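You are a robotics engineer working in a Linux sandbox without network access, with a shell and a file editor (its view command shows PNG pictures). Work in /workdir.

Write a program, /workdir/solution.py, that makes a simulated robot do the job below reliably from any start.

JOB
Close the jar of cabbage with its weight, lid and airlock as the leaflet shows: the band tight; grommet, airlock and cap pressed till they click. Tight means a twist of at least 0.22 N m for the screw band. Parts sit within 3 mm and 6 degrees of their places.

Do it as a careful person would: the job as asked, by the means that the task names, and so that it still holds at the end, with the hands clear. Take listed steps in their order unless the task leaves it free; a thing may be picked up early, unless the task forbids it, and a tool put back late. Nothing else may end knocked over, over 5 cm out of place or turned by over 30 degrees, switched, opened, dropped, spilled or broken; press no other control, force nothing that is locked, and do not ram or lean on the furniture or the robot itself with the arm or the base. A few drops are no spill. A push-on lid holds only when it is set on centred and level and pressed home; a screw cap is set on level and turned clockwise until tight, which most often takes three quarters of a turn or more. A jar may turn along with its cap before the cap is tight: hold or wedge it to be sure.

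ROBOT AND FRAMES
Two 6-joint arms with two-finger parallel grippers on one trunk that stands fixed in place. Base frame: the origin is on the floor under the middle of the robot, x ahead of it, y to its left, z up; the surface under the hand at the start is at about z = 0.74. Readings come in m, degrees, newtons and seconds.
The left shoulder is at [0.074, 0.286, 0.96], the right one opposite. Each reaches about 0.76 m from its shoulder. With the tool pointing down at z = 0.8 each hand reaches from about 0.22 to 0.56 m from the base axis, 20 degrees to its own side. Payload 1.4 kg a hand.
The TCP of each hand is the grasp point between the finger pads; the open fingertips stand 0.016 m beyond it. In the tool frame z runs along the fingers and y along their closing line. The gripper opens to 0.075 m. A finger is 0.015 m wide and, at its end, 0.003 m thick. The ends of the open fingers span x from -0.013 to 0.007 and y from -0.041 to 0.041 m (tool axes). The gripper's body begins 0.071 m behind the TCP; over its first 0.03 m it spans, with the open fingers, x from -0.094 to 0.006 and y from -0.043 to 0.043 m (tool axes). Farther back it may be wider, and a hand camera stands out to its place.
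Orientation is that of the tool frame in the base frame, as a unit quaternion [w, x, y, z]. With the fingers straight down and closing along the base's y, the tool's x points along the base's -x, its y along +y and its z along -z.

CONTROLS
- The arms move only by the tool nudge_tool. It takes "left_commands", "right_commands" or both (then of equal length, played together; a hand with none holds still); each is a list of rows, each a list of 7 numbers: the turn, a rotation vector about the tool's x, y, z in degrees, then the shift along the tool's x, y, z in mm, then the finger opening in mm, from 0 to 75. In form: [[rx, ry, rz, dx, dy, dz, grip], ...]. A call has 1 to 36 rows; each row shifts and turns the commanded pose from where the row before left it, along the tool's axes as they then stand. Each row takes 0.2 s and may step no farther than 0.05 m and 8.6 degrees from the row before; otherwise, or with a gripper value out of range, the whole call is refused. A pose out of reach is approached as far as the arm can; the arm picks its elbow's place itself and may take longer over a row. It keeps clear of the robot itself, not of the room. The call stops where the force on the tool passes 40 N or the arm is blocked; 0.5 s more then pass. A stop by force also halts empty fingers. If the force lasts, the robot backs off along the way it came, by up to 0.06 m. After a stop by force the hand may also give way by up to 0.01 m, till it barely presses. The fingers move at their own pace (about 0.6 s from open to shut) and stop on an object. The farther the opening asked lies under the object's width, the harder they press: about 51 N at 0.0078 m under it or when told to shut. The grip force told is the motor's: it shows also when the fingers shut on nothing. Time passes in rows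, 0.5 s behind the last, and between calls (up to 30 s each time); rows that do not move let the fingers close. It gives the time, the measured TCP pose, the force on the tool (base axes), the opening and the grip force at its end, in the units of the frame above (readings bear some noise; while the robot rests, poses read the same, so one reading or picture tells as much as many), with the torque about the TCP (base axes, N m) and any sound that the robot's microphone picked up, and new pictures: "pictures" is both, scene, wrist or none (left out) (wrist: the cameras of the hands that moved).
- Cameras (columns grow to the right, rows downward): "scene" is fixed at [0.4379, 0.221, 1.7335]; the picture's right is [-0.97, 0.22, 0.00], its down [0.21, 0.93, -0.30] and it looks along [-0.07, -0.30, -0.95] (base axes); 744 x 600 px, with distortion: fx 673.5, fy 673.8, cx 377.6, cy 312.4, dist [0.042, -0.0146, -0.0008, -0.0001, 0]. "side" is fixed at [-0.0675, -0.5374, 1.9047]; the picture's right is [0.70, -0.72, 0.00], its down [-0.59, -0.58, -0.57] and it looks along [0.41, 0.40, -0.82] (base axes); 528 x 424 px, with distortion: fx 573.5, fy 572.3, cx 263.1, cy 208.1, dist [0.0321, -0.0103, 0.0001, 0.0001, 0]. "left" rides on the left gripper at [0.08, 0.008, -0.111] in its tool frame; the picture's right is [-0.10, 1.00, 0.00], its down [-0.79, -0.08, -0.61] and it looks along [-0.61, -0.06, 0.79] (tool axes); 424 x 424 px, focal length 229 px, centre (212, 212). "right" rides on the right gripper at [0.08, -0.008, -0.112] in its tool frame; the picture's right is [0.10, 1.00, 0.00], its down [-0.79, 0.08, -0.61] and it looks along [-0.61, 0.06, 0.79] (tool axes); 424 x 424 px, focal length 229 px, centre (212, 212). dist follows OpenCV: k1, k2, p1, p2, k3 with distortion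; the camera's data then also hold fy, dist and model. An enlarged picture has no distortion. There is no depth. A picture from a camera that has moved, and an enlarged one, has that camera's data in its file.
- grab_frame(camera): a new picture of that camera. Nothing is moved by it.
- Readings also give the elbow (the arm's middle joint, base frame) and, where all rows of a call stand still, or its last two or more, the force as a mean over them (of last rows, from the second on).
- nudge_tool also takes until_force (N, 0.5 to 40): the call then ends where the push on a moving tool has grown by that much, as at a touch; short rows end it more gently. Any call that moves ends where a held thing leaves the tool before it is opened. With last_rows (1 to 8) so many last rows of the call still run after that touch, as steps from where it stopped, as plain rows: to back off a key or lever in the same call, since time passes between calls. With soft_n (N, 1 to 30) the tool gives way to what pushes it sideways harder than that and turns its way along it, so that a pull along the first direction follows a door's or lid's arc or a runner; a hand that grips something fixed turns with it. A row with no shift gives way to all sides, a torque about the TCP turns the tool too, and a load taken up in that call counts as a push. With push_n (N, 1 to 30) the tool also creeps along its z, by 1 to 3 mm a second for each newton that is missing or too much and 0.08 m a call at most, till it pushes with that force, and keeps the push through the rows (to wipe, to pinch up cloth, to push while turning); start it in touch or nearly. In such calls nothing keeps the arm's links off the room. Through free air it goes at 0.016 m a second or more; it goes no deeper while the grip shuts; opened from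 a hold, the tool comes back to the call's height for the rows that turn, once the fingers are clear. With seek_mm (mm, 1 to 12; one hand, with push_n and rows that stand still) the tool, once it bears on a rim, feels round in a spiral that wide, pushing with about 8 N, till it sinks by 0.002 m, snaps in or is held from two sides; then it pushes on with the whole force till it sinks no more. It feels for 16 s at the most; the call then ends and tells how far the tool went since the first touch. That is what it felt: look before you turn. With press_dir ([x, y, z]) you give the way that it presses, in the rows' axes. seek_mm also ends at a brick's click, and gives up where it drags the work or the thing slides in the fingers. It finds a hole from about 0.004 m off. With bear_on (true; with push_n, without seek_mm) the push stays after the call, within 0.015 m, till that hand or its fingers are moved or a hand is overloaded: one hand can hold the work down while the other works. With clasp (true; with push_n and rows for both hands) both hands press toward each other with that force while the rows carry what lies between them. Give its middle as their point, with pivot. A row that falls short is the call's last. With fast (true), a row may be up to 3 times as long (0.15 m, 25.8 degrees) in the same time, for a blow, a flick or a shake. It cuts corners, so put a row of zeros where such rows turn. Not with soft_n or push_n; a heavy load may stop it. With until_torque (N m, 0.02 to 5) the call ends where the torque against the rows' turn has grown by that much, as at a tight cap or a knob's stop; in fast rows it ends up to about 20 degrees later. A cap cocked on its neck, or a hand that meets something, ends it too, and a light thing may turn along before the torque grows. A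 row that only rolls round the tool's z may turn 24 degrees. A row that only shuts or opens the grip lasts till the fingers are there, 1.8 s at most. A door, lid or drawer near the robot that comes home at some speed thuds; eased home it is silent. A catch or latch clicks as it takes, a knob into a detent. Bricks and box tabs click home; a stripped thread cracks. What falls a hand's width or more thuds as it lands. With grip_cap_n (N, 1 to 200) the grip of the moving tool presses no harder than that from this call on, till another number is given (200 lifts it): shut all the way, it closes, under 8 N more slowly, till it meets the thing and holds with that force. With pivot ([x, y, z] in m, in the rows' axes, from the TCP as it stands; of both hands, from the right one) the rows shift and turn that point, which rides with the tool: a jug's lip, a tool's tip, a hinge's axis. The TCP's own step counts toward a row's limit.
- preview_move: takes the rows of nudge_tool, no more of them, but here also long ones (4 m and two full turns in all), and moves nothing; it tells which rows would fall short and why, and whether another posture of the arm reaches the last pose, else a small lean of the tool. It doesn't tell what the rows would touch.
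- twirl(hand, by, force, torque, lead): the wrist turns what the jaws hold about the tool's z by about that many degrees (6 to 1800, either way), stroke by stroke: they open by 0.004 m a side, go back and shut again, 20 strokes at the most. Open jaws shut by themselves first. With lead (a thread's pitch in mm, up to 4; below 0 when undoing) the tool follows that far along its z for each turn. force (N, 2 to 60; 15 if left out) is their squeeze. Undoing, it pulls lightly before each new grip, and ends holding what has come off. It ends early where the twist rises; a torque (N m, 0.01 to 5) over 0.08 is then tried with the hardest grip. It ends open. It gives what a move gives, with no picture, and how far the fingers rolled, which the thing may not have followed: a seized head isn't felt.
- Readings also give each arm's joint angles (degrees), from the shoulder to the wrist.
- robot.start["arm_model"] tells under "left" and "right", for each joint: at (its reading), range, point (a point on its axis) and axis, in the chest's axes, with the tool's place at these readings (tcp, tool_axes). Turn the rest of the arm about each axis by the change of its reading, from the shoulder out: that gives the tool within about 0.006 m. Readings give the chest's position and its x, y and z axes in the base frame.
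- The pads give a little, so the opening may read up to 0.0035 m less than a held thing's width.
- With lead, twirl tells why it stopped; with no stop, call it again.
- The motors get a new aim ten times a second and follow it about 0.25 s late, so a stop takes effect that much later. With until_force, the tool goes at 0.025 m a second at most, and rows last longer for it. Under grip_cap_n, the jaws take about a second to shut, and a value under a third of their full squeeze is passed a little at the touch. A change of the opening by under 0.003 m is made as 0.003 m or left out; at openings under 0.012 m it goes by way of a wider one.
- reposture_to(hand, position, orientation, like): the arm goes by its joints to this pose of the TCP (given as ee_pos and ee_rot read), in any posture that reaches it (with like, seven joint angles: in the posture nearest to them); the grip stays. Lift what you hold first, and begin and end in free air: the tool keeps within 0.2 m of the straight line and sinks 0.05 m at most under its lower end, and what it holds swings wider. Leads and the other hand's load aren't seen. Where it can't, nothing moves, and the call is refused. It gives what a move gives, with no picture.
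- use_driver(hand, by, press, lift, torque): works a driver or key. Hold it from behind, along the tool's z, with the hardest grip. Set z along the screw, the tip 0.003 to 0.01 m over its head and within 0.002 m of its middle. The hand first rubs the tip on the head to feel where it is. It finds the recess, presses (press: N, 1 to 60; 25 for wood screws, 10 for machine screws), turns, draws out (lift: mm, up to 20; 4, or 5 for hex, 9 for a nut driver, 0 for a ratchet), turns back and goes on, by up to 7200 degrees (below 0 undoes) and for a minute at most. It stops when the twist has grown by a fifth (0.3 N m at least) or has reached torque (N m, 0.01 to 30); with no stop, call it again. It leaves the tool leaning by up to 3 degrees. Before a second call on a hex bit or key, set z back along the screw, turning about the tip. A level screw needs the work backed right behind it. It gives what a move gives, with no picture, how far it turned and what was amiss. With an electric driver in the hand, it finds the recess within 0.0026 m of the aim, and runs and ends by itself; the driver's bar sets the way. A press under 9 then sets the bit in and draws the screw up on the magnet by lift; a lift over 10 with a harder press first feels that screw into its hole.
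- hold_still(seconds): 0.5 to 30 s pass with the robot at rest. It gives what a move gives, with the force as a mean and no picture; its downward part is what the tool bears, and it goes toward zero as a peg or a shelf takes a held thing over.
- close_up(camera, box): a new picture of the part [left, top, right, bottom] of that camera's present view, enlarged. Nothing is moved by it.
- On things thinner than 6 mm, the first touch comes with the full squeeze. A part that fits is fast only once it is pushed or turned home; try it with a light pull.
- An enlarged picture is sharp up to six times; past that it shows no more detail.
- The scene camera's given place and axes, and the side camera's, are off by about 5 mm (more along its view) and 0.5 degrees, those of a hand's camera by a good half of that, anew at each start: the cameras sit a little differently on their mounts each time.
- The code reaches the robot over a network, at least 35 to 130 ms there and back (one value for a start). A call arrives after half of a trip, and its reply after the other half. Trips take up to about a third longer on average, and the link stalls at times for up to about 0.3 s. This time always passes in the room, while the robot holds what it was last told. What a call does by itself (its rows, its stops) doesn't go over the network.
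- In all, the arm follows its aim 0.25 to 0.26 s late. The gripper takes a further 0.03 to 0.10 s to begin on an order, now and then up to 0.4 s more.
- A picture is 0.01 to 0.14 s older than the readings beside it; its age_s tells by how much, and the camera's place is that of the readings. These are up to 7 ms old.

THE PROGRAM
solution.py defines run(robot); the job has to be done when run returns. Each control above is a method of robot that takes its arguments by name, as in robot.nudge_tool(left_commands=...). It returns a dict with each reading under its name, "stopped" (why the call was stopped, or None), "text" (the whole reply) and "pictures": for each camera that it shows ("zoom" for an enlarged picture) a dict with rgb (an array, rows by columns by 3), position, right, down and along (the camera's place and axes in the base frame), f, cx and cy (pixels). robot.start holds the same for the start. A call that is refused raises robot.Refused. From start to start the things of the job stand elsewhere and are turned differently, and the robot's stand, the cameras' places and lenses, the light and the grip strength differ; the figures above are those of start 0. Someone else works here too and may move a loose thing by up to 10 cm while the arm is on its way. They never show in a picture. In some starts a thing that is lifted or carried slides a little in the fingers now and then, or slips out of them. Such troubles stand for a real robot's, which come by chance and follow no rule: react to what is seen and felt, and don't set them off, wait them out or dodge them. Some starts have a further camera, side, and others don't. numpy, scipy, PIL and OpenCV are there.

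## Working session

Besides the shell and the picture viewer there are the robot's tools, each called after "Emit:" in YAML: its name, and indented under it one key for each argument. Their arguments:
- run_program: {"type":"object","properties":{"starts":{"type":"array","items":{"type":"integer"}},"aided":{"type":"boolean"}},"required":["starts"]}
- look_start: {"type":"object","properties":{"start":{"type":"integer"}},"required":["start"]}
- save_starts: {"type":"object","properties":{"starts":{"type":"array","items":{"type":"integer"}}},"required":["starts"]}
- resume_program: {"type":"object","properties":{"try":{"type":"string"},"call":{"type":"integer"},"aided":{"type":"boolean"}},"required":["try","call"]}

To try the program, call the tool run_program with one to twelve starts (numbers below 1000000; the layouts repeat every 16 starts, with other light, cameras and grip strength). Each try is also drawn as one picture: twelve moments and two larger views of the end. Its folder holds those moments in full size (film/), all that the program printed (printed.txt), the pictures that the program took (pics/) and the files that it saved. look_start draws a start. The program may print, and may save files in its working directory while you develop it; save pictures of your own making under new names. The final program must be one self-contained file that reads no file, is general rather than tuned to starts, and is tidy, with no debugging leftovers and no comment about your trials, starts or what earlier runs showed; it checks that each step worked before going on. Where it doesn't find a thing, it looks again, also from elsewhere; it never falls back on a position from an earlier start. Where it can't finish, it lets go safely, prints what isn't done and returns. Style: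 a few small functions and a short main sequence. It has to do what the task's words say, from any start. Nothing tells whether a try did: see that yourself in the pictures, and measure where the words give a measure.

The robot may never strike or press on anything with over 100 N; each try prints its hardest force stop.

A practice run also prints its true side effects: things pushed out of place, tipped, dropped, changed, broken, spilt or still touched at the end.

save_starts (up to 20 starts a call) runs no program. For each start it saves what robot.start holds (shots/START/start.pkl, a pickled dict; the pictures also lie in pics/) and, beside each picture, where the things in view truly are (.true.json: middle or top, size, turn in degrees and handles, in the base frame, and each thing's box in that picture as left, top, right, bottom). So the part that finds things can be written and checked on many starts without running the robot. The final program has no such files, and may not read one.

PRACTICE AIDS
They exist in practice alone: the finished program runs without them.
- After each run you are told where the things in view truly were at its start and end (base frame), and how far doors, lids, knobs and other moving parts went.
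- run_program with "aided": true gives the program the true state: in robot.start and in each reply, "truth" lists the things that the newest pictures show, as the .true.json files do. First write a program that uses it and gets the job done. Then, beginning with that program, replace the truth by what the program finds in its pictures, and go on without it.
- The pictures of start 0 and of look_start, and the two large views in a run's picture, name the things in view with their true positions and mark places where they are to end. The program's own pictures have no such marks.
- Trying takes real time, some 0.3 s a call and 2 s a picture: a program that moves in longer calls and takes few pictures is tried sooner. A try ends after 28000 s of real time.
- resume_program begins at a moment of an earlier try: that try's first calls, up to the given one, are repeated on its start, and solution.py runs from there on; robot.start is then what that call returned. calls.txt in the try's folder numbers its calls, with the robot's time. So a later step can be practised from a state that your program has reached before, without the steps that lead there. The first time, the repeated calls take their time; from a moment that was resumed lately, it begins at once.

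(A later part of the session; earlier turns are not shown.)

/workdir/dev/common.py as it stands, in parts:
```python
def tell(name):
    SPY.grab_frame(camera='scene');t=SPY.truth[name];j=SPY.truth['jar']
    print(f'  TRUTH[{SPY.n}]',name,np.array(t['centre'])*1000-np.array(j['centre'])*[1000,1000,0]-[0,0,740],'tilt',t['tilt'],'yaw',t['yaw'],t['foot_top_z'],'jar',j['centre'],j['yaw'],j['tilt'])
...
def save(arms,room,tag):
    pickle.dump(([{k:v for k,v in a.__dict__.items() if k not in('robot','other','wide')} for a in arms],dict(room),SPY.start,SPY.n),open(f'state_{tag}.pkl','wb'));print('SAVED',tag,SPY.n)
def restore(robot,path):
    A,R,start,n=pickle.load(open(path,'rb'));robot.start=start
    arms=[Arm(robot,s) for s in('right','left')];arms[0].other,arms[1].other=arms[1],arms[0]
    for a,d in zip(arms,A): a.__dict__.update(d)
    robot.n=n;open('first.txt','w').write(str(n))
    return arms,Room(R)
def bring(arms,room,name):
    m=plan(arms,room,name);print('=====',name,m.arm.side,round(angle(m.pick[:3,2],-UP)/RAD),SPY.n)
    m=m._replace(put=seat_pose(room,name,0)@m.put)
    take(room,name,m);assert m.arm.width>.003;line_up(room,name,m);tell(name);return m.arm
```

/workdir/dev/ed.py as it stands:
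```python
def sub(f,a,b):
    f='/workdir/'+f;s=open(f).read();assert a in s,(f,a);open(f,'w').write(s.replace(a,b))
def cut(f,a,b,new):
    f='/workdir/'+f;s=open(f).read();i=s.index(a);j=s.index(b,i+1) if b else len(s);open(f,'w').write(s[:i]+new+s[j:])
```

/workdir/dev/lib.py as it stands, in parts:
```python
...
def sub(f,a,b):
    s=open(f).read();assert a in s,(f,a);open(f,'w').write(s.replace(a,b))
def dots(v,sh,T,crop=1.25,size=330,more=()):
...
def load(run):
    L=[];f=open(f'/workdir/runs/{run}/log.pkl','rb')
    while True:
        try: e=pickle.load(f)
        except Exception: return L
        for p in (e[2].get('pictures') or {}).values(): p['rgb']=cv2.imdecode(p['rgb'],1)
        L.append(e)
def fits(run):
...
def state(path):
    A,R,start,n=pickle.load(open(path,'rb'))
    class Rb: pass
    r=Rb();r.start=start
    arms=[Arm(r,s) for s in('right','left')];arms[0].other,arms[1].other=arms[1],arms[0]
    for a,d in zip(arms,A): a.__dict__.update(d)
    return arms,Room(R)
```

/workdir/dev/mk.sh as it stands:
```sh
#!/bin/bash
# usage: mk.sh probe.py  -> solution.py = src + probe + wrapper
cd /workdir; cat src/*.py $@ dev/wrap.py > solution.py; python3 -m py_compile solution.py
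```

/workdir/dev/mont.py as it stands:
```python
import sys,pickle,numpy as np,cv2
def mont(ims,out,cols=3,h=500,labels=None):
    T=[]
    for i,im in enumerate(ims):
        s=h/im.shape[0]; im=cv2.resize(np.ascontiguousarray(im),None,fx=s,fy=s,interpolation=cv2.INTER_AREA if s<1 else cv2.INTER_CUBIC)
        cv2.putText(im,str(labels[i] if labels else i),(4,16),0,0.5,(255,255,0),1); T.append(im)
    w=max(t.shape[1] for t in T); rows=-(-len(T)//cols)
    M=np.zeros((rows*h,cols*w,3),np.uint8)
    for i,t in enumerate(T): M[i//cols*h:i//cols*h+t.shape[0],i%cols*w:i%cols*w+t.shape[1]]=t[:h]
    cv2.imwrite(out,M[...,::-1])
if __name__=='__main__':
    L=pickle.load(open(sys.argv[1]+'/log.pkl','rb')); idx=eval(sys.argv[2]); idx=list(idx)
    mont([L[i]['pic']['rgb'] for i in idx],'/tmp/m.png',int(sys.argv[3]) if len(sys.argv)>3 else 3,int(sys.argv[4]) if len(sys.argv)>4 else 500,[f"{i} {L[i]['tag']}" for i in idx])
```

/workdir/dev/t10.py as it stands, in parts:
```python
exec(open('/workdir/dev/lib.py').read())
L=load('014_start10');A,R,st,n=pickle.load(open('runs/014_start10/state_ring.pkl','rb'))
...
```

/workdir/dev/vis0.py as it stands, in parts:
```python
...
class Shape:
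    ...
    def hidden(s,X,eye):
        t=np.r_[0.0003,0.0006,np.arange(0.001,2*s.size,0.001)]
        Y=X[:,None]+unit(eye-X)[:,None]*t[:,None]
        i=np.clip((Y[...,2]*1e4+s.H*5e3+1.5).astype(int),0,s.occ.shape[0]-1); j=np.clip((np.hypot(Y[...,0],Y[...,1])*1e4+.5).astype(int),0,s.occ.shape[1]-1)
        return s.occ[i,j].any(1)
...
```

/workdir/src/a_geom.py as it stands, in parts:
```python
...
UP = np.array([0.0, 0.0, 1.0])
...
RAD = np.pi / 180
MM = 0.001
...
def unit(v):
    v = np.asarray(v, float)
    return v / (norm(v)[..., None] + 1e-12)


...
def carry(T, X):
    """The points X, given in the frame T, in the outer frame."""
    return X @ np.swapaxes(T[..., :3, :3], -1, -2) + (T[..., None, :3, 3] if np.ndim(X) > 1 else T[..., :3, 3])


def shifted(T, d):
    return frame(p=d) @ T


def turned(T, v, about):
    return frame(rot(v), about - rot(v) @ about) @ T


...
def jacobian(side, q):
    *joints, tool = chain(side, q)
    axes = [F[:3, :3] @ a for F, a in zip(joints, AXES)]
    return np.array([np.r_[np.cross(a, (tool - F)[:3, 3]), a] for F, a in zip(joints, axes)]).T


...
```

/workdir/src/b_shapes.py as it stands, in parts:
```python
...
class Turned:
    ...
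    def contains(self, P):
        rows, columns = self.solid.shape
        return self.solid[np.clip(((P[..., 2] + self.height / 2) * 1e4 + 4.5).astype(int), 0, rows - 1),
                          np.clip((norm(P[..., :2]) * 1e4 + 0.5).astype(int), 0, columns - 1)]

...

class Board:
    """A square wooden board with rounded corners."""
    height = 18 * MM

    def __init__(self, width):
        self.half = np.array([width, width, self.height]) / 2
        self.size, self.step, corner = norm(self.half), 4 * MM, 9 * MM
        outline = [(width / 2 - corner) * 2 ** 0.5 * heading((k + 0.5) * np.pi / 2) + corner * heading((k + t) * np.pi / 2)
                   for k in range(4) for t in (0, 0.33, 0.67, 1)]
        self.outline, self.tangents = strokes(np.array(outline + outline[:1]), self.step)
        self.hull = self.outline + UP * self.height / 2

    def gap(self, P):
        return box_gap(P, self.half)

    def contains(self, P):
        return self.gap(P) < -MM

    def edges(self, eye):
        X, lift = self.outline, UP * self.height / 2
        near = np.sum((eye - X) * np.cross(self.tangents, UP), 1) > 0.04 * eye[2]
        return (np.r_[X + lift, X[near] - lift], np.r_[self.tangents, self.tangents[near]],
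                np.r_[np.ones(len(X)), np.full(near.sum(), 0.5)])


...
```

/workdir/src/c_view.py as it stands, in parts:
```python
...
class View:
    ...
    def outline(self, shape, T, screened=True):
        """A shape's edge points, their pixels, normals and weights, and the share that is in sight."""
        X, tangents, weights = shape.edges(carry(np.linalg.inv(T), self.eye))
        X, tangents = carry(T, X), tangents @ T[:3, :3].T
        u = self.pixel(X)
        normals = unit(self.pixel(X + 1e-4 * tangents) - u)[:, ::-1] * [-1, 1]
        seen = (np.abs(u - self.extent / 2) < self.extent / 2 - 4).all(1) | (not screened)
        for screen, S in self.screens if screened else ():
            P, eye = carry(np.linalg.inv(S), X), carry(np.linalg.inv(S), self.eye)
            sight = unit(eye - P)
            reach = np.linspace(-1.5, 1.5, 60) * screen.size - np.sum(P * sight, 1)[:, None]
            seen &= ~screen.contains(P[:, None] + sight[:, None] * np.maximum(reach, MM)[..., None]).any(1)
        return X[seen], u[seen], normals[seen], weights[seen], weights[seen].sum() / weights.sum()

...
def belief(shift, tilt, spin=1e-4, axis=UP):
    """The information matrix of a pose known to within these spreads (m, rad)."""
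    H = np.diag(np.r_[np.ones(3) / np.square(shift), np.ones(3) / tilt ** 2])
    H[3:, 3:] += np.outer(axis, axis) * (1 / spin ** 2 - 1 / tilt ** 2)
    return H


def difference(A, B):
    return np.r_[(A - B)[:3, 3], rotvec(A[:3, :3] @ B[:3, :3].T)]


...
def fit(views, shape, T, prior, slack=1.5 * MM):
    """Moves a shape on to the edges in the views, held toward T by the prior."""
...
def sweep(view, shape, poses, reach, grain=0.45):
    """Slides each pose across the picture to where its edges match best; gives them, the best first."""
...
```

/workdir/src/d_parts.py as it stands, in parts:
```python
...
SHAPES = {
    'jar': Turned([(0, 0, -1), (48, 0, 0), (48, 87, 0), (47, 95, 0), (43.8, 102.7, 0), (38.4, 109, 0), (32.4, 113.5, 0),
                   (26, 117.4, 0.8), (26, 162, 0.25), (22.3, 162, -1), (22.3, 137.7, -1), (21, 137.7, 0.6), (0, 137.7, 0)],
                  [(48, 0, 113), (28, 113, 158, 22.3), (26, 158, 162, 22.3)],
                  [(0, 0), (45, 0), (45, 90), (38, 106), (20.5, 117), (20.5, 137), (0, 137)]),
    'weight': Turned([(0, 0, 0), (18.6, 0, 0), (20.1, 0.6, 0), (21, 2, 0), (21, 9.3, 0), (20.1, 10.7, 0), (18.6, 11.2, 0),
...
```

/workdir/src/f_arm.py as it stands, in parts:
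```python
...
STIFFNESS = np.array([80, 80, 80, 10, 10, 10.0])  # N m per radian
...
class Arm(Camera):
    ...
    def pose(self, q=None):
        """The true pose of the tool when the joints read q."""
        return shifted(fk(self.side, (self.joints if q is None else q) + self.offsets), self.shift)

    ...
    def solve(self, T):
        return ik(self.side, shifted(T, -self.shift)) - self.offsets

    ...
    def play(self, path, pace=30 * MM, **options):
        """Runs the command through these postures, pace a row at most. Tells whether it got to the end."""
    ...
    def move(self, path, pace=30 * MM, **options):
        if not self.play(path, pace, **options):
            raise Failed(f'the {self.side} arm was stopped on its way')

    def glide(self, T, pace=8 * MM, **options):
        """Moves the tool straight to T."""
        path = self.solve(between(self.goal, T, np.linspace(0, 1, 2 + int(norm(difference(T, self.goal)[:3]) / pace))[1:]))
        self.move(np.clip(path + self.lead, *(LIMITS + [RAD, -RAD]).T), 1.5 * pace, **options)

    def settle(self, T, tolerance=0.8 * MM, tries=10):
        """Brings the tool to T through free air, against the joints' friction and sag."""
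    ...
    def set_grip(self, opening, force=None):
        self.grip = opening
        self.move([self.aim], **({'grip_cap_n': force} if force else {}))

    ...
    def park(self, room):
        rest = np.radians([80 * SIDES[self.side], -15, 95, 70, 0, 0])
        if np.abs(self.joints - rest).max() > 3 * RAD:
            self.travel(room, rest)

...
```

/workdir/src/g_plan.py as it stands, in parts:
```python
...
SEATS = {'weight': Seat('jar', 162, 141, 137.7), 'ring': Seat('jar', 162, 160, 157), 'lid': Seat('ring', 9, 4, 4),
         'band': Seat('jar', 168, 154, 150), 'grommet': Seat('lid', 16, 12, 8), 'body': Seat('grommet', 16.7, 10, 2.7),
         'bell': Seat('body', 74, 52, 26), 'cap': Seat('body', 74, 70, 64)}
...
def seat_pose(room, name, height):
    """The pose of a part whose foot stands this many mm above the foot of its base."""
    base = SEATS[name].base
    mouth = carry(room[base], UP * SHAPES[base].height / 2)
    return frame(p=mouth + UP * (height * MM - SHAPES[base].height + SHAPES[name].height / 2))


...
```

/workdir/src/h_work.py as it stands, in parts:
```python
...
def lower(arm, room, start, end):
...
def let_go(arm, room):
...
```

```bash
cd /workdir && cut -c1-300 runs/008_start0/out.txt
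```

```text
[17.956 47.632 94.526  2.435  1.07  -2.011]
2 [17.956 48.343 94.957  3.62   1.055 -2.008] [-0.014 -0.071 -0.117  0.297  0.024 -0.008] [-0.1 -0.1  0.7] [ 0.9  -0.2   2.2   0.    0.    0.01] None
4 [17.956 49.054 95.388  4.805  1.041 -2.006] [ 0.146  0.021 -0.068  0.26  -0.053  0.127] [-1.   1.  -0.3] [-1.6   0.    4.3   0.01 -0.04  0.05] None
8 [17.956 50.475 96.251  7.174  1.011 -2.001] [ 0.168  0.103  0.027  0.09  -0.032  0.037] [-1.3  1.1 -1.2] [ 0.    0.7   9.8  -0.01  0.   -0.01] None
12 [17.956 51.896 97.113  9.543  0.982 -1.995] [ 0.174  0.29  -0.158  0.57  -0.088  0.043] [-2.5  0.6 -2.7] [ 0.1  -0.5  10.9   0.04 -0.01  0.  ] None
16 [17.956 53.317 97.976 11.913  0.953 -1.99 ] [ 0.141  0.353  0.06   0.531  0.097 -0.032] [-4.   0.3 -4.3] [-0.3   0.2  15.   -0.01 -0.02 -0.03] None
20 [17.956 54.739 98.838 14.282  0.924 -1.985] [ 0.008 -0.126  0.166 -1.288  0.086 -0.036] [4.  1.6 2.6] [-0.3  -0.1   0.2   0.01 -0.05 -0.02] stopped in row 1 (left hand): the arm was blocked (hand on something outside); the commanded pose is now the measured one
clock: 17.5
left_ee_pos: [0.5545, 0.4622, 0.7625]
left_ee_rot: [0.31, -0.168, 0.934, 0.053]
left_force: [-0.3, -0.1, 0.2]
left_ft_torque: [0.01, -0.05, -0.02]
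left_width: 0.0
left_grip_force: 39.2
left_joint angles: [-18.0, 47.6, 0.0, 94.6, 1.3, 91.1, 2.0]
left_elbow: [0.264, 0.3659, 1.138]
right_ee_pos: [0.3107, -0.2444, 1.0137]
right_ee_rot: [0.001, 0.002, 1.0, -0.002]
right_force: [0.0, -0.6, 0.0]
right_ft_torque: [-0.01, 0.01, 0.0]
right_width: 0.075
right_grip_force: 0.0
right_joint angles: [10.8, 6.4, 0.0, 90.1, 83.4, 90.2, 10.9]
right_elbow: [0.1089, -0.291, 1.2219]
left joints allow a turn about the tool's z of: [120.0, -120.0]
chest position: [0.0001, -0.0001, 0.9599]
chest axes: [[
[ 0.123 12.29  -7.573 16.392 -0.274  0.145]
[-17.644  47.091 111.269 -28.908  -1.541   1.762]
2 [-17.644  47.803 111.704 -27.102  -1.518   1.758] [ 0.059 -0.074 -0.046  0.287  0.052  0.064] [-0.1  0.8  0.1] [-2.4   0.7   5.2   0.01 -0.05 -0.04] None
4 [-17.644  48.515 112.139 -25.296  -1.495   1.755] [-0.034 -0.037 -0.017  0.331  0.061  0.102] [-0.8  0.2 -0.5] [-1.    0.4   4.7  -0.03  0.    0.  ] None
8 [-17.644  49.939 113.009 -21.685  -1.45    1.748] [-0.029 -0.014  0.021  0.514  0.084 -0.026] [-1.7  0.5 -1.4] [-2.2  -0.9   9.5   0.03  0.   -0.02] None
12 [-17.644  51.363 113.879 -18.073  -1.404   1.742] [ 0.089  0.065 -0.002  0.863 -0.032  0.001] [-2.7  1.6 -2.9] [-2.1   0.7  12.4   0.   -0.11  0.  ] None
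16 [-17.644  52.787 114.749 -14.462  -1.359   1.735] [ 0.136  0.    -0.062 -1.066 -0.114  0.151] [ 4.  -0.2  3.3] [ 0.   -0.3   0.7  -0.01 -0.06  0.02] stopped in row 1 (right hand): the arm was blocked (hand on something outside); the commanded pose is now the measured one
clock: 36.5
left_ee_pos: [0.5171, 0.4488, 0.8911]
left_ee_rot: [0.284, -0.169, 0.943, 0.049]
left_force: [-0.6, 0.0, 0.8]
left_ft_torque: [0.02, -0.01, 0.01]
left_width: 0.0
left_grip_force: 38.8
left_joint angles: [-17.8, 28.2, 0.0, 93.4, 25.0, 91.2, 2.1]
left_elbow: [0.1981, 0.3439, 1.193]
right_ee_pos: [0.5558, -0.4599, 0.7508]
right_ee_rot: [0.43, 0.158, 0.886, -0.072]
right_force: [0.0, -0.3, 0.7]
right_ft_torque: [-0.01, -0.06, 0.02]
right_width: 0.0
right_grip_force: 39.1
right_joint angles: [-17.5, 47.1, 0.0, 111.2, -30.0, 91.6, 1.8]
right_elbow: [0.2629, -0.3641, 1.1399]
right joints allow a turn about the tool's z of: [120.0, -120.0]
chest position: [0.0001, -0.0001, 0.9599]
chest 
[-0.095 10.797 -7.297 19.187  0.265 -0.135]
```

```bash
cd /workdir
cat > dev/p9.py <<'E'
def ft(arm): return np.r_[arm.reply[arm.side+'_force'],arm.reply[arm.side+'_ft_torque']]
def extra(arm): return [l for l in arm.reply['text'].split('\n') if not l.startswith(('left','right','chest','clock'))]
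def run(robot):
    arms,room=restore(robot,'/workdir/runs/017_start10/state_tight.pkl');arm=arms[1];h=arms[0];name='band'
    room[name]=seat_pose(room,name,150)
    c=room[name][:3,3];T0=arm.pose();q0=arm.joints
    arm.move([arm.joints]);arm.set_grip(.075);T0=turned(T0,UP*60*RAD,c);arm.glide(T0);arm.settle(T0);arm.set_grip(0,200);a=0;print(arm.reply['left_grip_force'],arm.width)
    for F in (0,8,16,20):
        for k in range(8):
            a-=1.5 if k<6 else 3
            S=turned(T0,UP*a*RAD,c);S[2,3]=arm.pose()[2,3];q=arm.solve(S);q=q+jacobian(arm.side,q)[:3].T@(-F*UP)/STIFFNESS
            ok=arm.play([q,q,q],10*MM);tau=np.linalg.solve(jacobian(arm.side,arm.joints).T,STIFFNESS*(arm.joints-q))
            print('FF',F,a,ok,difference(arm.pose(),turned(T0,UP*a*RAD,c))/np.repeat([MM,RAD],3),ft(arm),tau,extra(arm));tell(name)
            if not ok: return
E
dev/mk.sh dev/common.py dev/p9.py
```

```text
(no output)
```

Emit:
resume_program:
  try: "017_start10"
  call: 379
  aided: true

```text
start 10: the program ran to its end; ended at 489 s after 73 calls; force stops 0; side effects: kraut band is still touched; picture: runs/020_start10/film.png
truly, at the start (base frame, m): fermenting jar middle [0.491, 0.033, 0.821], turned 24.0 degrees; clay weight middle [0.485, 0.172, 0.768], turned -84.0 degrees; sealing ring middle [0.454, 0.286, 0.762], turned -164.0 degrees; pierced lid middle [0.393, 0.163, 0.766], turned -84.0 degrees; float bell middle [0.434, -0.144, 0.774], turned 45.0 degrees; screw band middle [0.384, 0.254, 0.768], turned -84.0 degrees; rubber grommet middle [0.394, -0.124, 0.758], turned -90.0 degrees; airlock body middle [0.493, -0.259, 0.757], turned -99.0 degrees; airlock cap middle [0.372, -0.19, 0.764], turned 33.0 degrees; airlock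 board middle [0.43, -0.16, 0.749], turned -90.0 degrees; lid board middle [0.434, 0.213, 0.749], turned -84.0 degrees
truly, at the end (base frame, m): fermenting jar middle [0.493, 0.036, 0.821], turned -36.0 degrees; clay weight middle [0.493, 0.037, 0.888], turned -157.0 degrees; pierced lid middle [0.493, 0.036, 0.909], turned -151.0 degrees; float bell middle [0.434, -0.144, 0.774], turned 45.0 degrees; screw band middle [0.493, 0.036, 0.9], turned 13.0 degrees; rubber grommet middle [0.394, -0.124, 0.758], turned -90.0 degrees; airlock body middle [0.493, -0.259, 0.757], turned -99.0 degrees; airlock cap middle [0.372, -0.19, 0.764], turned 33.0 degrees; lid board middle [0.434, 0.213, 0.749], turned -84.0 degrees; airlock board middle [0.43, -0.16, 0.749], turned -90.0 degrees; airlock leaflet middle [0.729, -0.04, 0.873], turned -86.0 degrees
```

```bash
cd /workdir && cut -c1-520 runs/020_start10/out.txt | sed 's/TRUTH.*tilt . yaw//' | paste -sd' ' | sed 's/FF/\nFF/g'
```

```text
52.2 0.0577 
FF 0 -1.5 True [-0.32  0.54  0.62  0.02  0.07  0.46] [ 1.6  -2.3   2.    0.3   0.21  0.11] [-0.34  0.12 -0.03 -0.02 -0.05  0.08] []    67.0 [0.89, 0.911] jar [0.49, 0.031, 0.821] 13.0 0 
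FF 0 -3.0 True [-1.09  0.69  0.71  0.14  0.08  0.7 ] [ 1.7  -1.4   3.3   0.27  0.2   0.09] [-2.13  1.03 -0.51 -0.22 -0.49  0.06] []    66.0 [0.89, 0.911] jar [0.489, 0.031, 0.821] 12.0 0 
FF 0 -4.5 True [-1.9   0.85  0.61  0.27  0.12  0.23] [ 0.9  -1.7   3.6   0.34  0.18  0.08] [-8.54  5.81 -3.08 -1.33 -2.21 -0.34] []    64.0 [0.89, 0.911] jar [0.487, 0.03, 0.821] 10.0 0 
FF 0 -6.0 True [-2.01  0.6   0.6   0.38  0.13  1.17] [-0.1  -0.6   1.   -0.08 -0.03  0.1 ] [ 0.8  -1.97  0.92  0.49  0.36  0.37] []    63.0 [0.89, 0.911] jar [0.487, 0.03, 0.821] 10.0 0 
FF 0 -7.5 True [-1.39  0.35  0.51  0.45  0.02  1.04] [ 1.3  -2.3   2.6   0.25  0.16  0.13] [ 4.1  -4.43  2.11  1.08  1.21  0.51] []    62.0 [0.89, 0.911] jar [0.488, 0.031, 0.821] 8.0 0 
FF 0 -9.0 True [-1.67  0.51  0.52  0.5   0.03  1.03] [ 1.1  -2.    0.8   0.13  0.05  0.17] [ 2.31 -3.16  1.48  0.79  0.74  0.42] []    60.0 [0.89, 0.911] jar [0.488, 0.031, 0.821] 7.0 0 
FF 0 -12.0 True [-1.72  0.73  0.45  0.45 -0.07  1.21] [ 1.9  -1.7   1.9  -0.03  0.06  0.13] [-4.05  1.48 -1.05 -0.31 -0.97  0.14] []    57.0 [0.89, 0.911] jar [0.488, 0.031, 0.821] 4.0 0 
FF 0 -15.0 True [-0.26  1.54  0.79  0.33  0.04  1.15] [ 1.    0.1   2.2  -0.22 -0.15  0.07] [ 4.43 -3.73  2.16  0.94  1.26  0.43] []    54.0 [0.89, 0.911] jar [0.489, 0.032, 0.821] 1.0 0 
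FF 8 -16.5 True [-1.66  1.62 -0.7   0.34  0.05  1.36] [-0.2  -0.4   8.1   0.16  0.02  0.25] [-10.07   6.26   4.16  -1.48  -2.62  -0.12] []    53.0 [0.89, 0.911] jar [0.489, 0.032, 0.821] 0.0 0 
FF 8 -18.0 True [-1.67  1.37 -0.69  0.32  0.05  2.39] [ 0.1  -1.5  10.8   0.06 -0.07  0.31] [-1.94 -0.28  7.97  0.07 -0.35  0.45] []    53.0 [0.89, 0.911] jar [0.489, 0.032, 0.821] 0.0 0 
FF 8 -19.5 True [-1.79  1.35 -0.68  0.31 -0.09  2.01] [ 0.6  -2.    9.    0.09  0.04  0.24] [-8.99  4.85  5.21 -1.15 -2.27  0.09] []    51.0 [0.89, 0.911] jar [0.489, 0.032, 0.821] -2.0 0 
FF 8 -21.0 True [-1.76  1.52 -0.76  0.29 -0.22  2.33] [ 0.1  -0.5   9.8  -0.07  0.    0.26] [-13.38   7.77   3.54  -1.86  -3.44  -0.01] []    50.0 [0.89, 0.911] jar [0.488, 0.032, 0.821] -3.0 0 
FF 8 -22.5 True [-1.46  1.79 -0.75  0.3  -0.12  1.96] [-2.    0.4   7.    0.07 -0.01  0.25] [-10.33   5.99   4.65  -1.43  -2.64   0.04] []    48.0 [0.89, 0.911] jar [0.489, 0.033, 0.821] -5.0 0 
FF 8 -24.0 True [-1.53  1.55 -0.84  0.29 -0.13  2.29] [-1.7   0.8   7.   -0.21 -0.16  0.22] [-9.96  5.42  4.82 -1.31 -2.53  0.13] []    47.0 [0.89, 0.911] jar [0.489, 0.033, 0.821] -6.0 0 
FF 8 -27.0 True [-1.18  1.18 -0.92  0.27  0.05  2.45] [-1.8  -0.6   8.    0.01 -0.13  0.23] [-1.02 -0.86  8.18  0.2  -0.14  0.48] []    44.0 [0.89, 0.911] jar [0.49, 0.033, 0.821] -8.0 0 
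FF 8 -30.0 True [-0.45  1.74 -0.89  0.26 -0.01  2.38] [-0.2  -0.6   7.6  -0.04 -0.13  0.3 ] [-1.49 -0.14  7.9   0.04 -0.3   0.42] []    41.0 [0.89, 0.911] jar [0.49, 0.034, 0.821] -11.0 0 
FF 16 -31.5 True [-1.01  1.61 -2.39  0.32  0.07  3.06] [ 0.5  -0.6  16.1   0.07 -0.04  0.39] [-3.55  0.7  14.81 -0.23 -0.85  0.5 ] []    40.0 [0.89, 0.911] jar [0.49, 0.034, 0.821] -12.0 0 
FF 16 -33.0 True [-0.69  2.09 -2.48  0.33  0.03  3.25] [ 0.8  -1.2  16.2   0.16 -0.02  0.4 ] [-1.42 -0.66 16.06  0.13 -0.25  0.59] []    39.0 [0.89, 0.911] jar [0.49, 0.034, 0.821] -13.0 0 
FF 16 -34.5 True [-0.7   2.58 -2.77  0.31 -0.02  2.97] [ 0.   -1.   17.1   0.14 -0.05  0.41] [-6.78  3.29 13.98 -0.83 -1.7   0.38] []    37.0 [0.89, 0.911] jar [0.49, 0.034, 0.821] -14.0 0 
FF 16 -36.0 True [-0.79  2.47 -2.86  0.28 -0.18  3.14] [-0.5   1.   16.3  -0.07 -0.19  0.39] [-11.84   6.41  12.22  -1.61  -3.03   0.31] []    36.0 [0.89, 0.911] jar [0.49, 0.034, 0.821] -16.0 0 
FF 16 -37.5 True [-1.17  2.15 -2.74  0.23 -0.09  3.21] [-2.5   0.3  15.8   0.09 -0.07  0.44] [-11.31   5.89  12.54  -1.5   -2.86   0.37] []    35.0 [0.89, 0.911] jar [0.491, 0.034, 0.821] -17.0 0 
FF 16 -39.0 True [-0.78  2.55 -2.74  0.33  0.16  2.67] [-1.7  -0.2  16.2   0.08 -0.14  0.41] [-2.64  0.71 15.57 -0.18 -0.6   0.43] []    33.0 [0.89, 0.911] jar [0.49, 0.035, 0.821] -19.0 0 
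FF 16 -42.0 True [-0.86  2.23 -2.61  0.17 -0.14  3.  ] [ 1.4  -1.   16.7   0.14  0.05  0.39] [-13.79   7.64  11.55  -1.96  -3.53   0.33] []    30.0 [0.89, 0.911] jar [0.491, 0.035, 0.821] -21.0 0 
FF 16 -45.0 True [-0.72  2.31 -2.8   0.33  0.03  2.98] [-2.1   0.5  16.2   0.05 -0.16  0.36] [-7.34  3.39 13.79 -0.89 -1.84  0.45] []    27.0 [0.89, 0.911] jar [0.491, 0.035, 0.821] -24.0 0 
FF 20 -46.5 True [-1.48  2.49 -3.8   0.41  0.2   3.74] [-0.1  -0.4  20.8  -0.02 -0.09  0.47] [-8.67  3.74 17.27 -1.03 -2.17  0.58] []    26.0 [0.89, 0.911] jar [0.491, 0.035, 0.821] -24.0 0 
FF 20 -48.0 True [-1.19  3.2  -3.7   0.49  0.31  3.18] [-1.7   0.7  19.9   0.12 -0.13  0.43] [-3.19  0.83 19.54 -0.23 -0.72  0.53] []    25.0 [0.89, 0.911] jar [0.491, 0.035, 0.821] -26.0 0 
FF 20 -49.5 True [-1.16  2.79 -3.7   0.56  0.22  3.59] [-1.9   0.8  19.7   0.01 -0.07  0.49] [-3.45  0.48 19.44 -0.17 -0.79  0.62] []    23.0 [0.89, 0.911] jar [0.491, 0.035, 0.821] -27.0 0 
FF 20 -51.0 True [-1.25  2.59 -3.9   0.55  0.14  3.73] [-1.2   0.9  19.1  -0.14 -0.08  0.5 ] [-6.75  2.34 18.22 -0.66 -1.65  0.63] []    22.0 [0.89, 0.911] jar [0.491, 0.035, 0.821] -28.0 0 
FF 20 -52.5 True [-1.23  2.89 -4.28  0.48  0.2   3.84] [ 0.8  -0.8  20.9  -0.03 -0.02  0.49] [-8.38  3.51 17.57 -0.97 -2.09  0.64] []    21.0 [0.89, 0.911] jar [0.492, 0.035, 0.821] -29.0 0 
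FF 20 -54.0 True [-0.73  3.02 -3.86  0.34  0.14  3.44] [-1.4  -0.6  20.2  -0.11 -0.07  0.44] [-8.88  4.28 17.52 -1.15 -2.21  0.57] []    19.0 [0.89, 0.911] jar [0.492, 0.035, 0.821] -31.0 0 
FF 20 -57.0 True [-0.52  2.84 -3.84  0.31  0.06  3.3 ] [-0.3   0.6  20.4  -0.04 -0.24  0.49] [-11.37   5.79  16.43  -1.56  -2.88   0.57] []    16.0 [0.89, 0.911] jar [0.492, 0.036, 0.821] -34.0 0 
FF 20 -60.0 True [ 0.01  2.87 -4.02  0.16 -0.08  3.48] [-1.2   1.2  20.2  -0.13 -0.08  0.46] [-16.71   9.02  14.39  -2.44  -4.29   0.64] []    13.0 [0.89, 0.911] jar [0.493, 0.036, 0.821] -36.0 0 calls 452 cpu 1
```

```bash
cd /workdir
cat > dev/p10.py <<'E'
def ft(arm): return np.r_[arm.reply[arm.side+'_force'],arm.reply[arm.side+'_ft_torque']]
def extra(arm): return [l for l in arm.reply['text'].split('\n') if not l.startswith(('left','right','chest','clock'))]
def ramp(arm,name,forces):
    q0=arm.joints;T0=arm.pose()
    for F in forces:
        S=T0.copy();S[2,3]=arm.pose()[2,3];q=arm.solve(S);q=q+jacobian(arm.side,q)[:3].T@(-F*UP)/STIFFNESS
        ok=arm.play([q,q,q],10*MM);print('FF',F,ok,difference(arm.pose(),T0)/np.repeat([MM,RAD],3),ft(arm),arm.width,extra(arm));tell(name)
        if not ok or extra(arm): break
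    arm.play([arm.joints],10*MM)
def run(robot):
    arms,room=restore(robot,'/workdir/runs/017_start10/state_tight.pkl');arm=arms[1]
    let_go(arm,room);room['band']=seat_pose(room,'band',150);arm.park(room)
    name='grommet';s=SEATS[name];arm=bring(arms,room,name);save(arms,room,'over');lower(arm,room,s.touch+6,s.touch-3);tell(name);save(arms,room,'low')
    arm.set_grip(0,200)
    ramp(arm,name,np.arange(2,25,2));save(arms,room,'pressed')
E
dev/mk.sh dev/common.py dev/p10.py
```

```text
(no output)
```

Emit:
resume_program:
  try: "017_start10"
  call: 379
  aided: true

```text
start 10: the program ran to its end; ended at 522 s after 75 calls; force stops 0; side effects: kraut grommet is still touched; picture: runs/021_start10/film.png
truly, at the start (base frame, m): fermenting jar middle [0.491, 0.033, 0.821], turned 24.0 degrees; clay weight middle [0.485, 0.172, 0.768], turned -84.0 degrees; sealing ring middle [0.454, 0.286, 0.762], turned -164.0 degrees; pierced lid middle [0.393, 0.163, 0.766], turned -84.0 degrees; float bell middle [0.434, -0.144, 0.774], turned 45.0 degrees; screw band middle [0.384, 0.254, 0.768], turned -84.0 degrees; rubber grommet middle [0.394, -0.124, 0.758], turned -90.0 degrees; airlock body middle [0.493, -0.259, 0.757], turned -99.0 degrees; airlock cap middle [0.372, -0.19, 0.764], turned 33.0 degrees; airlock board middle [0.43, -0.16, 0.749], turned -90.0 degrees; lid board middle [0.434, 0.213, 0.749], turned -84.0 degrees
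truly, at the end (base frame, m): fermenting jar middle [0.49, 0.031, 0.821], turned 14.0 degrees; clay weight middle [0.49, 0.032, 0.888], turned -107.0 degrees; pierced lid middle [0.491, 0.032, 0.909], turned -96.0 degrees; float bell middle [0.433, -0.142, 0.774], turned 45.0 degrees; screw band middle [0.49, 0.031, 0.9], turned 68.0 degrees; rubber grommet middle [0.491, 0.032, 0.919], turned -71.0 degrees; airlock body middle [0.493, -0.259, 0.757], turned -99.0 degrees; airlock cap middle [0.371, -0.188, 0.764], turned 33.0 degrees; lid board middle [0.434, 0.213, 0.749], turned -84.0 degrees; airlock leaflet middle [0.729, -0.04, 0.873], turned -86.0 degrees; airlock board middle [0.429, -0.158, 0.749], turned -90.0 degrees
```

```bash
cd /workdir && cut -c1-220 runs/021_start10/out.txt
```

```text
===== grommet left 25 384
grommet seen 0.8831670683716941 [-0.54  1.17  1.21 -0.39 -0.34  0.  ]
 at [ 0.23 -0.15  0.02 -0.08 -0.1   0.05]
 width 13.7 10.3
 width 13.7
  register left lid 0.27 [ 1.46  3.7  -2.06]
  register right lid 0.87 [-0.38  0.92 -0.67]
  measure grommet 0.45 [-1.24  1.07 -0.7   0.01  0.27 -0.  ] off seat [-1.48  5.02 30.68] tilt 1.1
  register left lid 0.31 [-1.7  -3.38  1.71]
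  register right lid 0.88 [ 0.36  0.39 -0.14]
  measure grommet 0.3 [-1.45  0.56  0.55  4.31 -8.13  0.02] off seat [-2.31 -3.33 37.5 ] tilt 9.3
  TRUTH[422] grommet [ -1.   0. 191.] tilt 9 yaw -71.0 [0.921, 0.941] jar [0.49, 0.031, 0.821] 14.0 0
SAVED over 422
   lower 22.0 [-0.18 -0.01  0.66] [0.6, 0.2, 0.8]
   lower 19.8 [ 0.15  0.44 -0.4 ] [2.4, -1.2, 1.7]
   lower 17.5 [-0.42  0.06 -1.08] [0.2, -0.1, 1.0]
   lower 15.2 [-0.53 -0.14  0.97] [-0.2, 0.3, 3.2]
   lower 13.0 [-0.33 -0.14  3.22] [2.1, -1.1, 3.3]
  TRUTH[428] grommet [  0.   0. 185.] tilt 9 yaw -71.0 [0.914, 0.935] jar [0.49, 0.031, 0.821] 14.0 0
SAVED low 428
FF 2 True [-0.51 -0.19 -0.06 -0.18 -0.17  0.01] [ 1.7  -1.    3.7  -0.02  0.04  0.01] 0.0189 []
  TRUTH[431] grommet [  0.   0. 185.] tilt 9 yaw -71.0 [0.914, 0.935] jar [0.49, 0.031, 0.821] 14.0 0
FF 4 True [-1.03 -0.1  -0.56 -0.07 -0.21  0.03] [ 0.8   0.7   4.3  -0.06 -0.01  0.03] 0.0189 []
  TRUTH[433] grommet [  0.   0. 184.] tilt 9 yaw -71.0 [0.914, 0.935] jar [0.49, 0.031, 0.821] 14.0 0
FF 6 True [-0.61  0.83 -5.04  0.54 -0.17  0.13] [ 0.8  -0.6   4.3   0.   -0.09 -0.01] 0.0189 []
  TRUTH[435] grommet [  1.   1. 180.] tilt 9 yaw -71.0 [0.91, 0.931] jar [0.49, 0.031, 0.821] 14.0 0
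FF 8 True [-0.45  1.26 -6.41  0.35 -0.36  0.1 ] [ 1.2  -0.1   7.6   0.04 -0.09  0.01] 0.0189 []
  TRUTH[437] grommet [  1.   1. 180.] tilt 9 yaw -71.0 [0.909, 0.93] jar [0.49, 0.031, 0.821] 14.0 0
FF 10 True [-0.27  1.08 -7.3   0.31 -0.47  0.11] [-0.2   0.3   7.1   0.02 -0.12  0.02] 0.0189 []
  TRUTH[439] grommet [  1.   1. 179.] tilt 8 yaw -71.0 [0.909, 0.929] jar [0.49, 0.031, 0.821] 14.0 0
FF 12 True [-0.26  1.98 -7.63  0.5  -0.27  0.14] [-1.4  -0.1  10.    0.06 -0.19 -0.01] 0.0189 []
  TRUTH[441] grommet [  1.   1. 179.] tilt 8 yaw -71.0 [0.909, 0.929] jar [0.49, 0.031, 0.821] 14.0 0
FF 14 True [-0.58  1.88 -8.11  0.47 -0.38  0.16] [-1.5   0.6  13.3   0.02 -0.25  0.  ] 0.0189 []
  TRUTH[443] grommet [  1.   1. 179.] tilt 8 yaw -71.0 [0.909, 0.929] jar [0.49, 0.031, 0.821] 14.0 0
FF 16 True [-0.18  2.29 -8.62  0.5  -0.27  0.14] [ 0.    0.7  15.3   0.11 -0.23  0.01] 0.0189 []
  TRUTH[445] grommet [  1.   1. 179.] tilt 8 yaw -71.0 [0.909, 0.929] jar [0.49, 0.031, 0.821] 14.0 0
FF 18 True [-0.28  2.69 -9.04  0.63 -0.19  0.26] [-0.3  -0.7  17.8   0.04 -0.25 -0.04] 0.0189 []
  TRUTH[447] grommet [  1.   1. 179.] tilt 8 yaw -71.0 [0.909, 0.929] jar [0.49, 0.031, 0.821] 14.0 0
FF 20 True [-1.    2.7  -9.64  0.69 -0.1   0.14] [-0.6  -0.2  20.8   0.12 -0.26  0.03] 0.0189 []
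  TRUTH[449] grommet [  1.   1. 179.] tilt 8 yaw -71.0 [0.909, 0.929] jar [0.49, 0.031, 0.821] 14.0 0
FF 22 True [ -1.92   3.21 -10.83   0.83  -0.03   0.14] [-1.2   0.4  21.3   0.07 -0.22  0.  ] 0.0189 []
  TRUTH[451] grommet [  1.   1. 179.] tilt 8 yaw -71.0 [0.909, 0.929] jar [0.49, 0.031, 0.821] 14.0 0
FF 24 True [ -2.84   3.42 -12.04   0.95   0.31   0.14] [-3.    1.1  24.1   0.01 -0.28  0.02] 0.0189 []
  TRUTH[453] grommet [  1.   1. 179.] tilt 8 yaw -71.0 [0.909, 0.929] jar [0.49, 0.031, 0.821] 14.0 0
SAVED pressed 454
calls 454 cpu 4
```

```bash
cd /workdir && python3 - <<'E'
exec(open('dev/lib.py').read())
F=fits('021_start10');ims=[]
for who,name,V,T,m in F:
    if isinstance(name,str) and name in('grommet','lid'):
        print(who,name,[v.n for v in V],m.share)
        for v in V: ims.append(dots(v,SHAPES[name],m.pose,crop=1.7 if name=='grommet' else 1.3))
mont(ims,3) if 0 else None
import inspect;print(inspect.getsource(mont))
rows=[np.hstack(ims[i:i+3]+[ims[0]*0]*(3-len(ims[i:i+3]))) for i in range(0,len(ims),3)];cv2.imwrite('/tmp/m.png',np.vstack(rows)[...,::-1])
L=load('021_start10')
for i,(n,kw,r) in enumerate(L):
    if 'left_width' in r and n=='nudge_tool': print(i+379,r['left_width'],r['left_grip_force'],kw.get('grip_cap_n'),end=' | ')
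E
```

```text
take grommet [388] 0.8831670683716941
register lid [409] 0.27155614753671437
register lid [410] 0.8718029000237755
measure grommet [411, 412] 0.2861536700583142
measure grommet [411, 412] 0.44688205151197136
register lid [415] 0.310122988986182
register lid [416] 0.8777421498918955
measure grommet [417, 418] 0.20424461972504057
measure grommet [417, 418] 0.2978815564086531
def mont(ims,out,cols=3,h=500,labels=None):
    T=[]
    for i,im in enumerate(ims):
        s=h/im.shape[0]; im=cv2.resize(np.ascontiguousarray(im),None,fx=s,fy=s,interpolation=cv2.INTER_AREA if s<1 else cv2.INTER_CUBIC)
        cv2.putText(im,str(labels[i] if labels else i),(4,16),0,0.5,(255,255,0),1); T.append(im)
    w=max(t.shape[1] for t in T); rows=-(-len(T)//cols)
    M=np.zeros((rows*h,cols*w,3),np.uint8)
    for i,t in enumerate(T): M[i//cols*h:i//cols*h+t.shape[0],i%cols*w:i%cols*w+t.shape[1]]=t[:h]
    cv2.imwrite(out,M[...,::-1])

380 0.0588 36.6 None | 381 0.0736 0.0 None | 382 0.0736 0.1 None | 383 0.0736 0.1 None | 384 0.0736 0.1 None | 385 0.0348 0.1 None | 386 0.0348 0.1 None | 389 0.0348 0.1 None | 390 0.0348 0.1 None | 391 0.0348 0.1 None | 392 0.0348 0.1 None | 393 0.0348 0.1 None | 394 0.0348 0.1 None | 395 0.0348 0.1 None | 396 0.0348 0.1 None | 397 0.0348 0.0 None | 398 0.0348 0.0 None | 399 0.0348 0.1 None | 400 0.0348 0.1 None | 401 0.0348 0.0 None | 402 0.0348 0.0 None | 403 0.0137 10.3 15 | 404 0.0137 10.3 None | 405 0.0137 10.4 None | 406 0.0192 16.7 None | 407 0.0192 17.2 None | 408 0.0192 17.7 None | 413 0.0192 17.5 None | 414 0.0192 17.9 None | 419 0.0192 17.2 None | 420 0.0192 17.5 None | 421 0.0192 18.0 None | 423 0.0192 17.7 None | 424 0.0192 17.9 None | 425 0.0192 17.5 None | 426 0.0192 17.1 None | 427 0.0192 17.8 None | 429 0.0189 53.2 200 | 430 0.0189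 52.2 None | 432 0.0189 53.0 None | 434 0.0189 53.1 None | 436 0.0189 53.3 None | 438 0.0189 53.0 None | 440 0.0189 52.9 None | 442 0.0189 52.9 None | 444 0.0189 53.2 None | 446 0.0189 53.3 None | 448 0.0189 52.5 None | 450 0.0189 53.4 None | 452 0.0189 53.0 None | 454 0.0189 52.8 None | 
```

View /tmp/m.png

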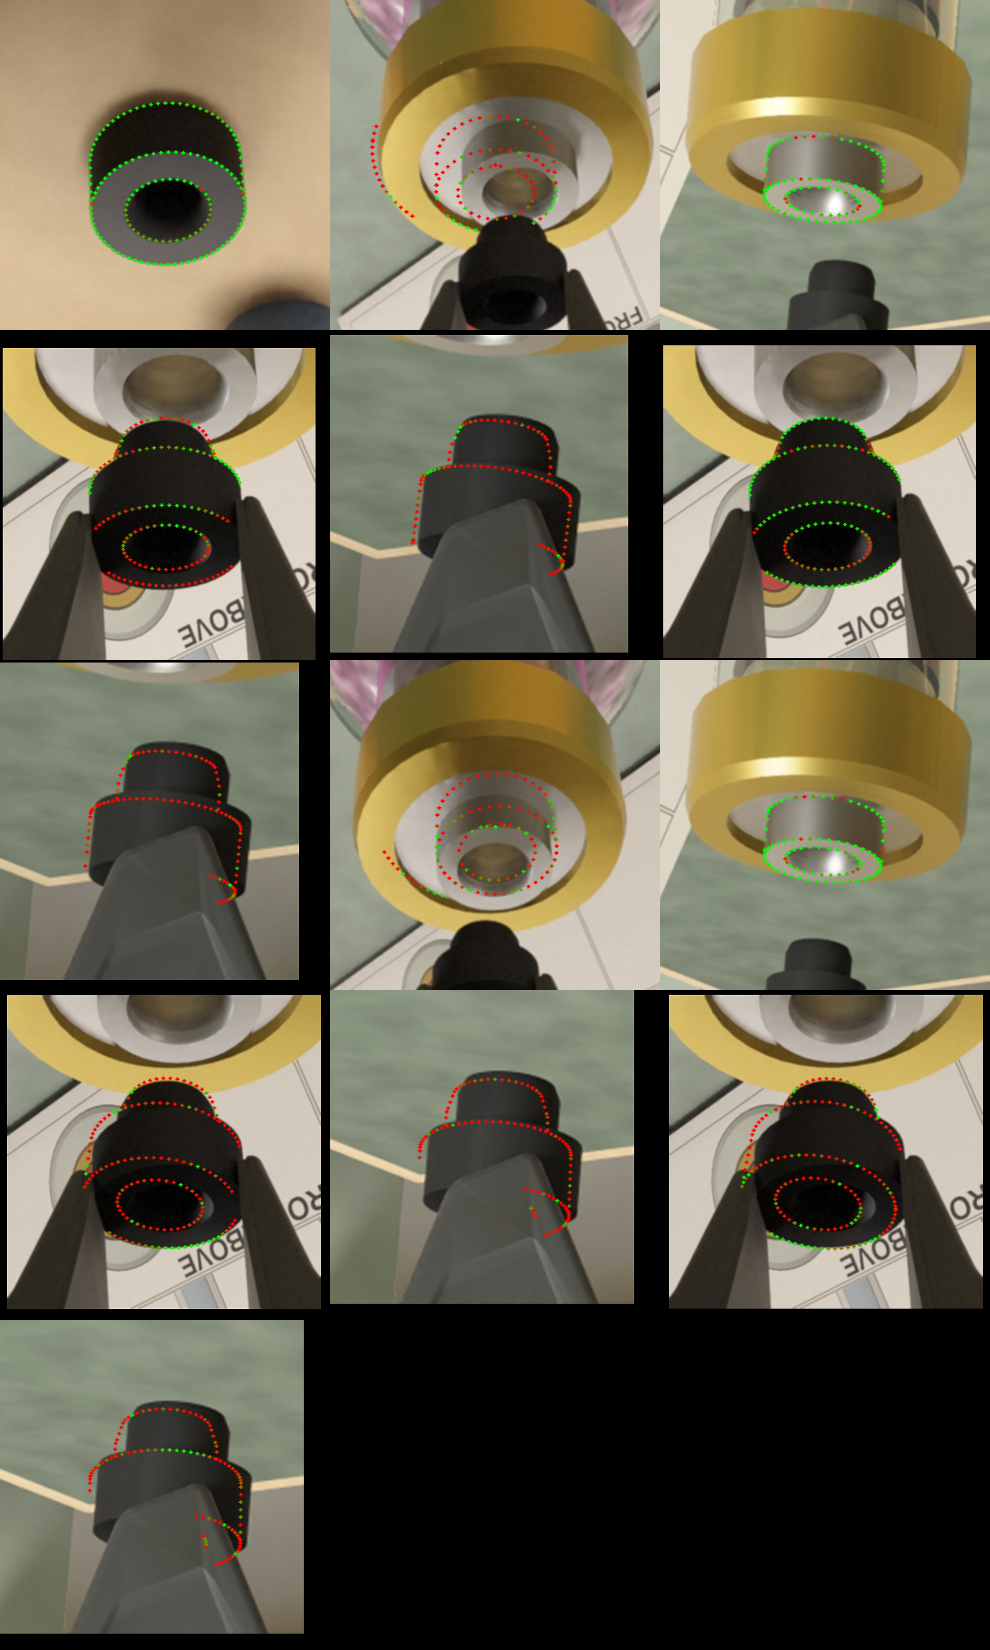

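```bash
cd /workdir
python3 - <<'E'
exec(open('dev/ed.py').read())
sub('src/b_shapes.py','''class Board:''','''def hidden(X, eye, screens):
    """Which points lie behind one of the screens (shape, pose), seen from eye."""
    behind = np.zeros(len(X), bool)
    for screen, S in screens:
        P = carry(np.linalg.inv(S), X)
        sight = unit(carry(np.linalg.inv(S), eye) - P)
        reach = np.linspace(-1.5, 1.5, 60) * screen.size - np.sum(P * sight, 1)[:, None]
        behind |= screen.contains(P[:, None] + sight[:, None] * np.maximum(reach, MM)[..., None]).any(1)
    return behind


class Stack:
    """Things (shape, pose) that sit on one another, taken as one."""
    size, step = 0.04, 2 * MM

    def __init__(self, members):
        self.members = members

    def edges(self, eye):
        found = []
        for shape, T in self.members:
            X, tangents, weights = shape.edges(carry(np.linalg.inv(T), eye))
            X = carry(T, X)
            seen = ~hidden(X, eye, [member for member in self.members if member[0] is not shape]) & (X[:, 2] > -0.08)
            found.append((X[seen], tangents[seen] @ T[:3, :3].T, weights[seen] * shape.step / self.step))
        return tuple(map(np.concatenate, zip(*found)))


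class Board:''')
cut('src/c_view.py','''        for screen, S in self.screens if screened else ():''','''        return X[seen], u[seen]''','''        seen &= ~hidden(X, self.eye, self.screens if screened else ())
''')
E
cat > dev/t11.py <<'E'
exec(open('/workdir/dev/lib.py').read())
arms,room=state('runs/021_start10/state_over.pkl')
F=fits('021_start10');ims=[]
O=seat_pose(room,'weight',162-10.65)
st=Stack([(SHAPES[k],np.linalg.inv(O)@room[k]) for k in ['jar','weight','ring','lid','band']])
for k in ['jar','weight','ring','lid','band']: print(k,(np.linalg.inv(O)@room[k])[:3,2:].T*[[1],[1000]])
for who,name,V,T,m in F:
    if who=='register':
        v=V[0];v.screens=[s for s in v.screens if isinstance(s[0],Fingers) or s[0] is SHAPES['grommet']];t=time.time()
        S=sweep(v,st,[shifted(O,unit(O[:3,3]-v.eye)*d*MM) for d in(-8,-4,0,4,8)],.012,.3)[0]
        m=fit([v],st,S,belief(.005,.02));print(m.share,difference(m.pose,O)/np.repeat([MM,RAD],3),time.time()-t)
        ims.append(dots(v,st,m.pose,crop=1,size=480))
mont(ims,'/tmp/m.png',2,480)
E
python3 dev/t11.py
```

```text
jar [[ -0.  -0.   1.]
 [  0.   0. -81.]]
weight [[  0.     0.     1.  ]
 [  0.     0.   -13.65]]
ring [[ 0.   0.   1. ]
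 [ 0.   0.  -0.5]]
lid [[0.   0.   1.  ]
 [0.   0.   6.95]]
band [[ 0.   0.   1. ]
 [ 0.   0.  -1.5]]
0.7849444006588875 [ 4.09 -2.52 -0.71  0.11  0.24  0.  ] 0.26700639724731445
0.714279470956663 [ 0.15 -1.16  0.49  0.08 -0.05 -0.  ] 0.2813587188720703
0.7770301258035828 [ 5.54 -1.33 -2.56  0.02  0.09  0.  ] 0.26369786262512207
0.7281431409159986 [-0.45 -0.45 -0.12  0.   -0.    0.  ] 0.2793540954589844
```

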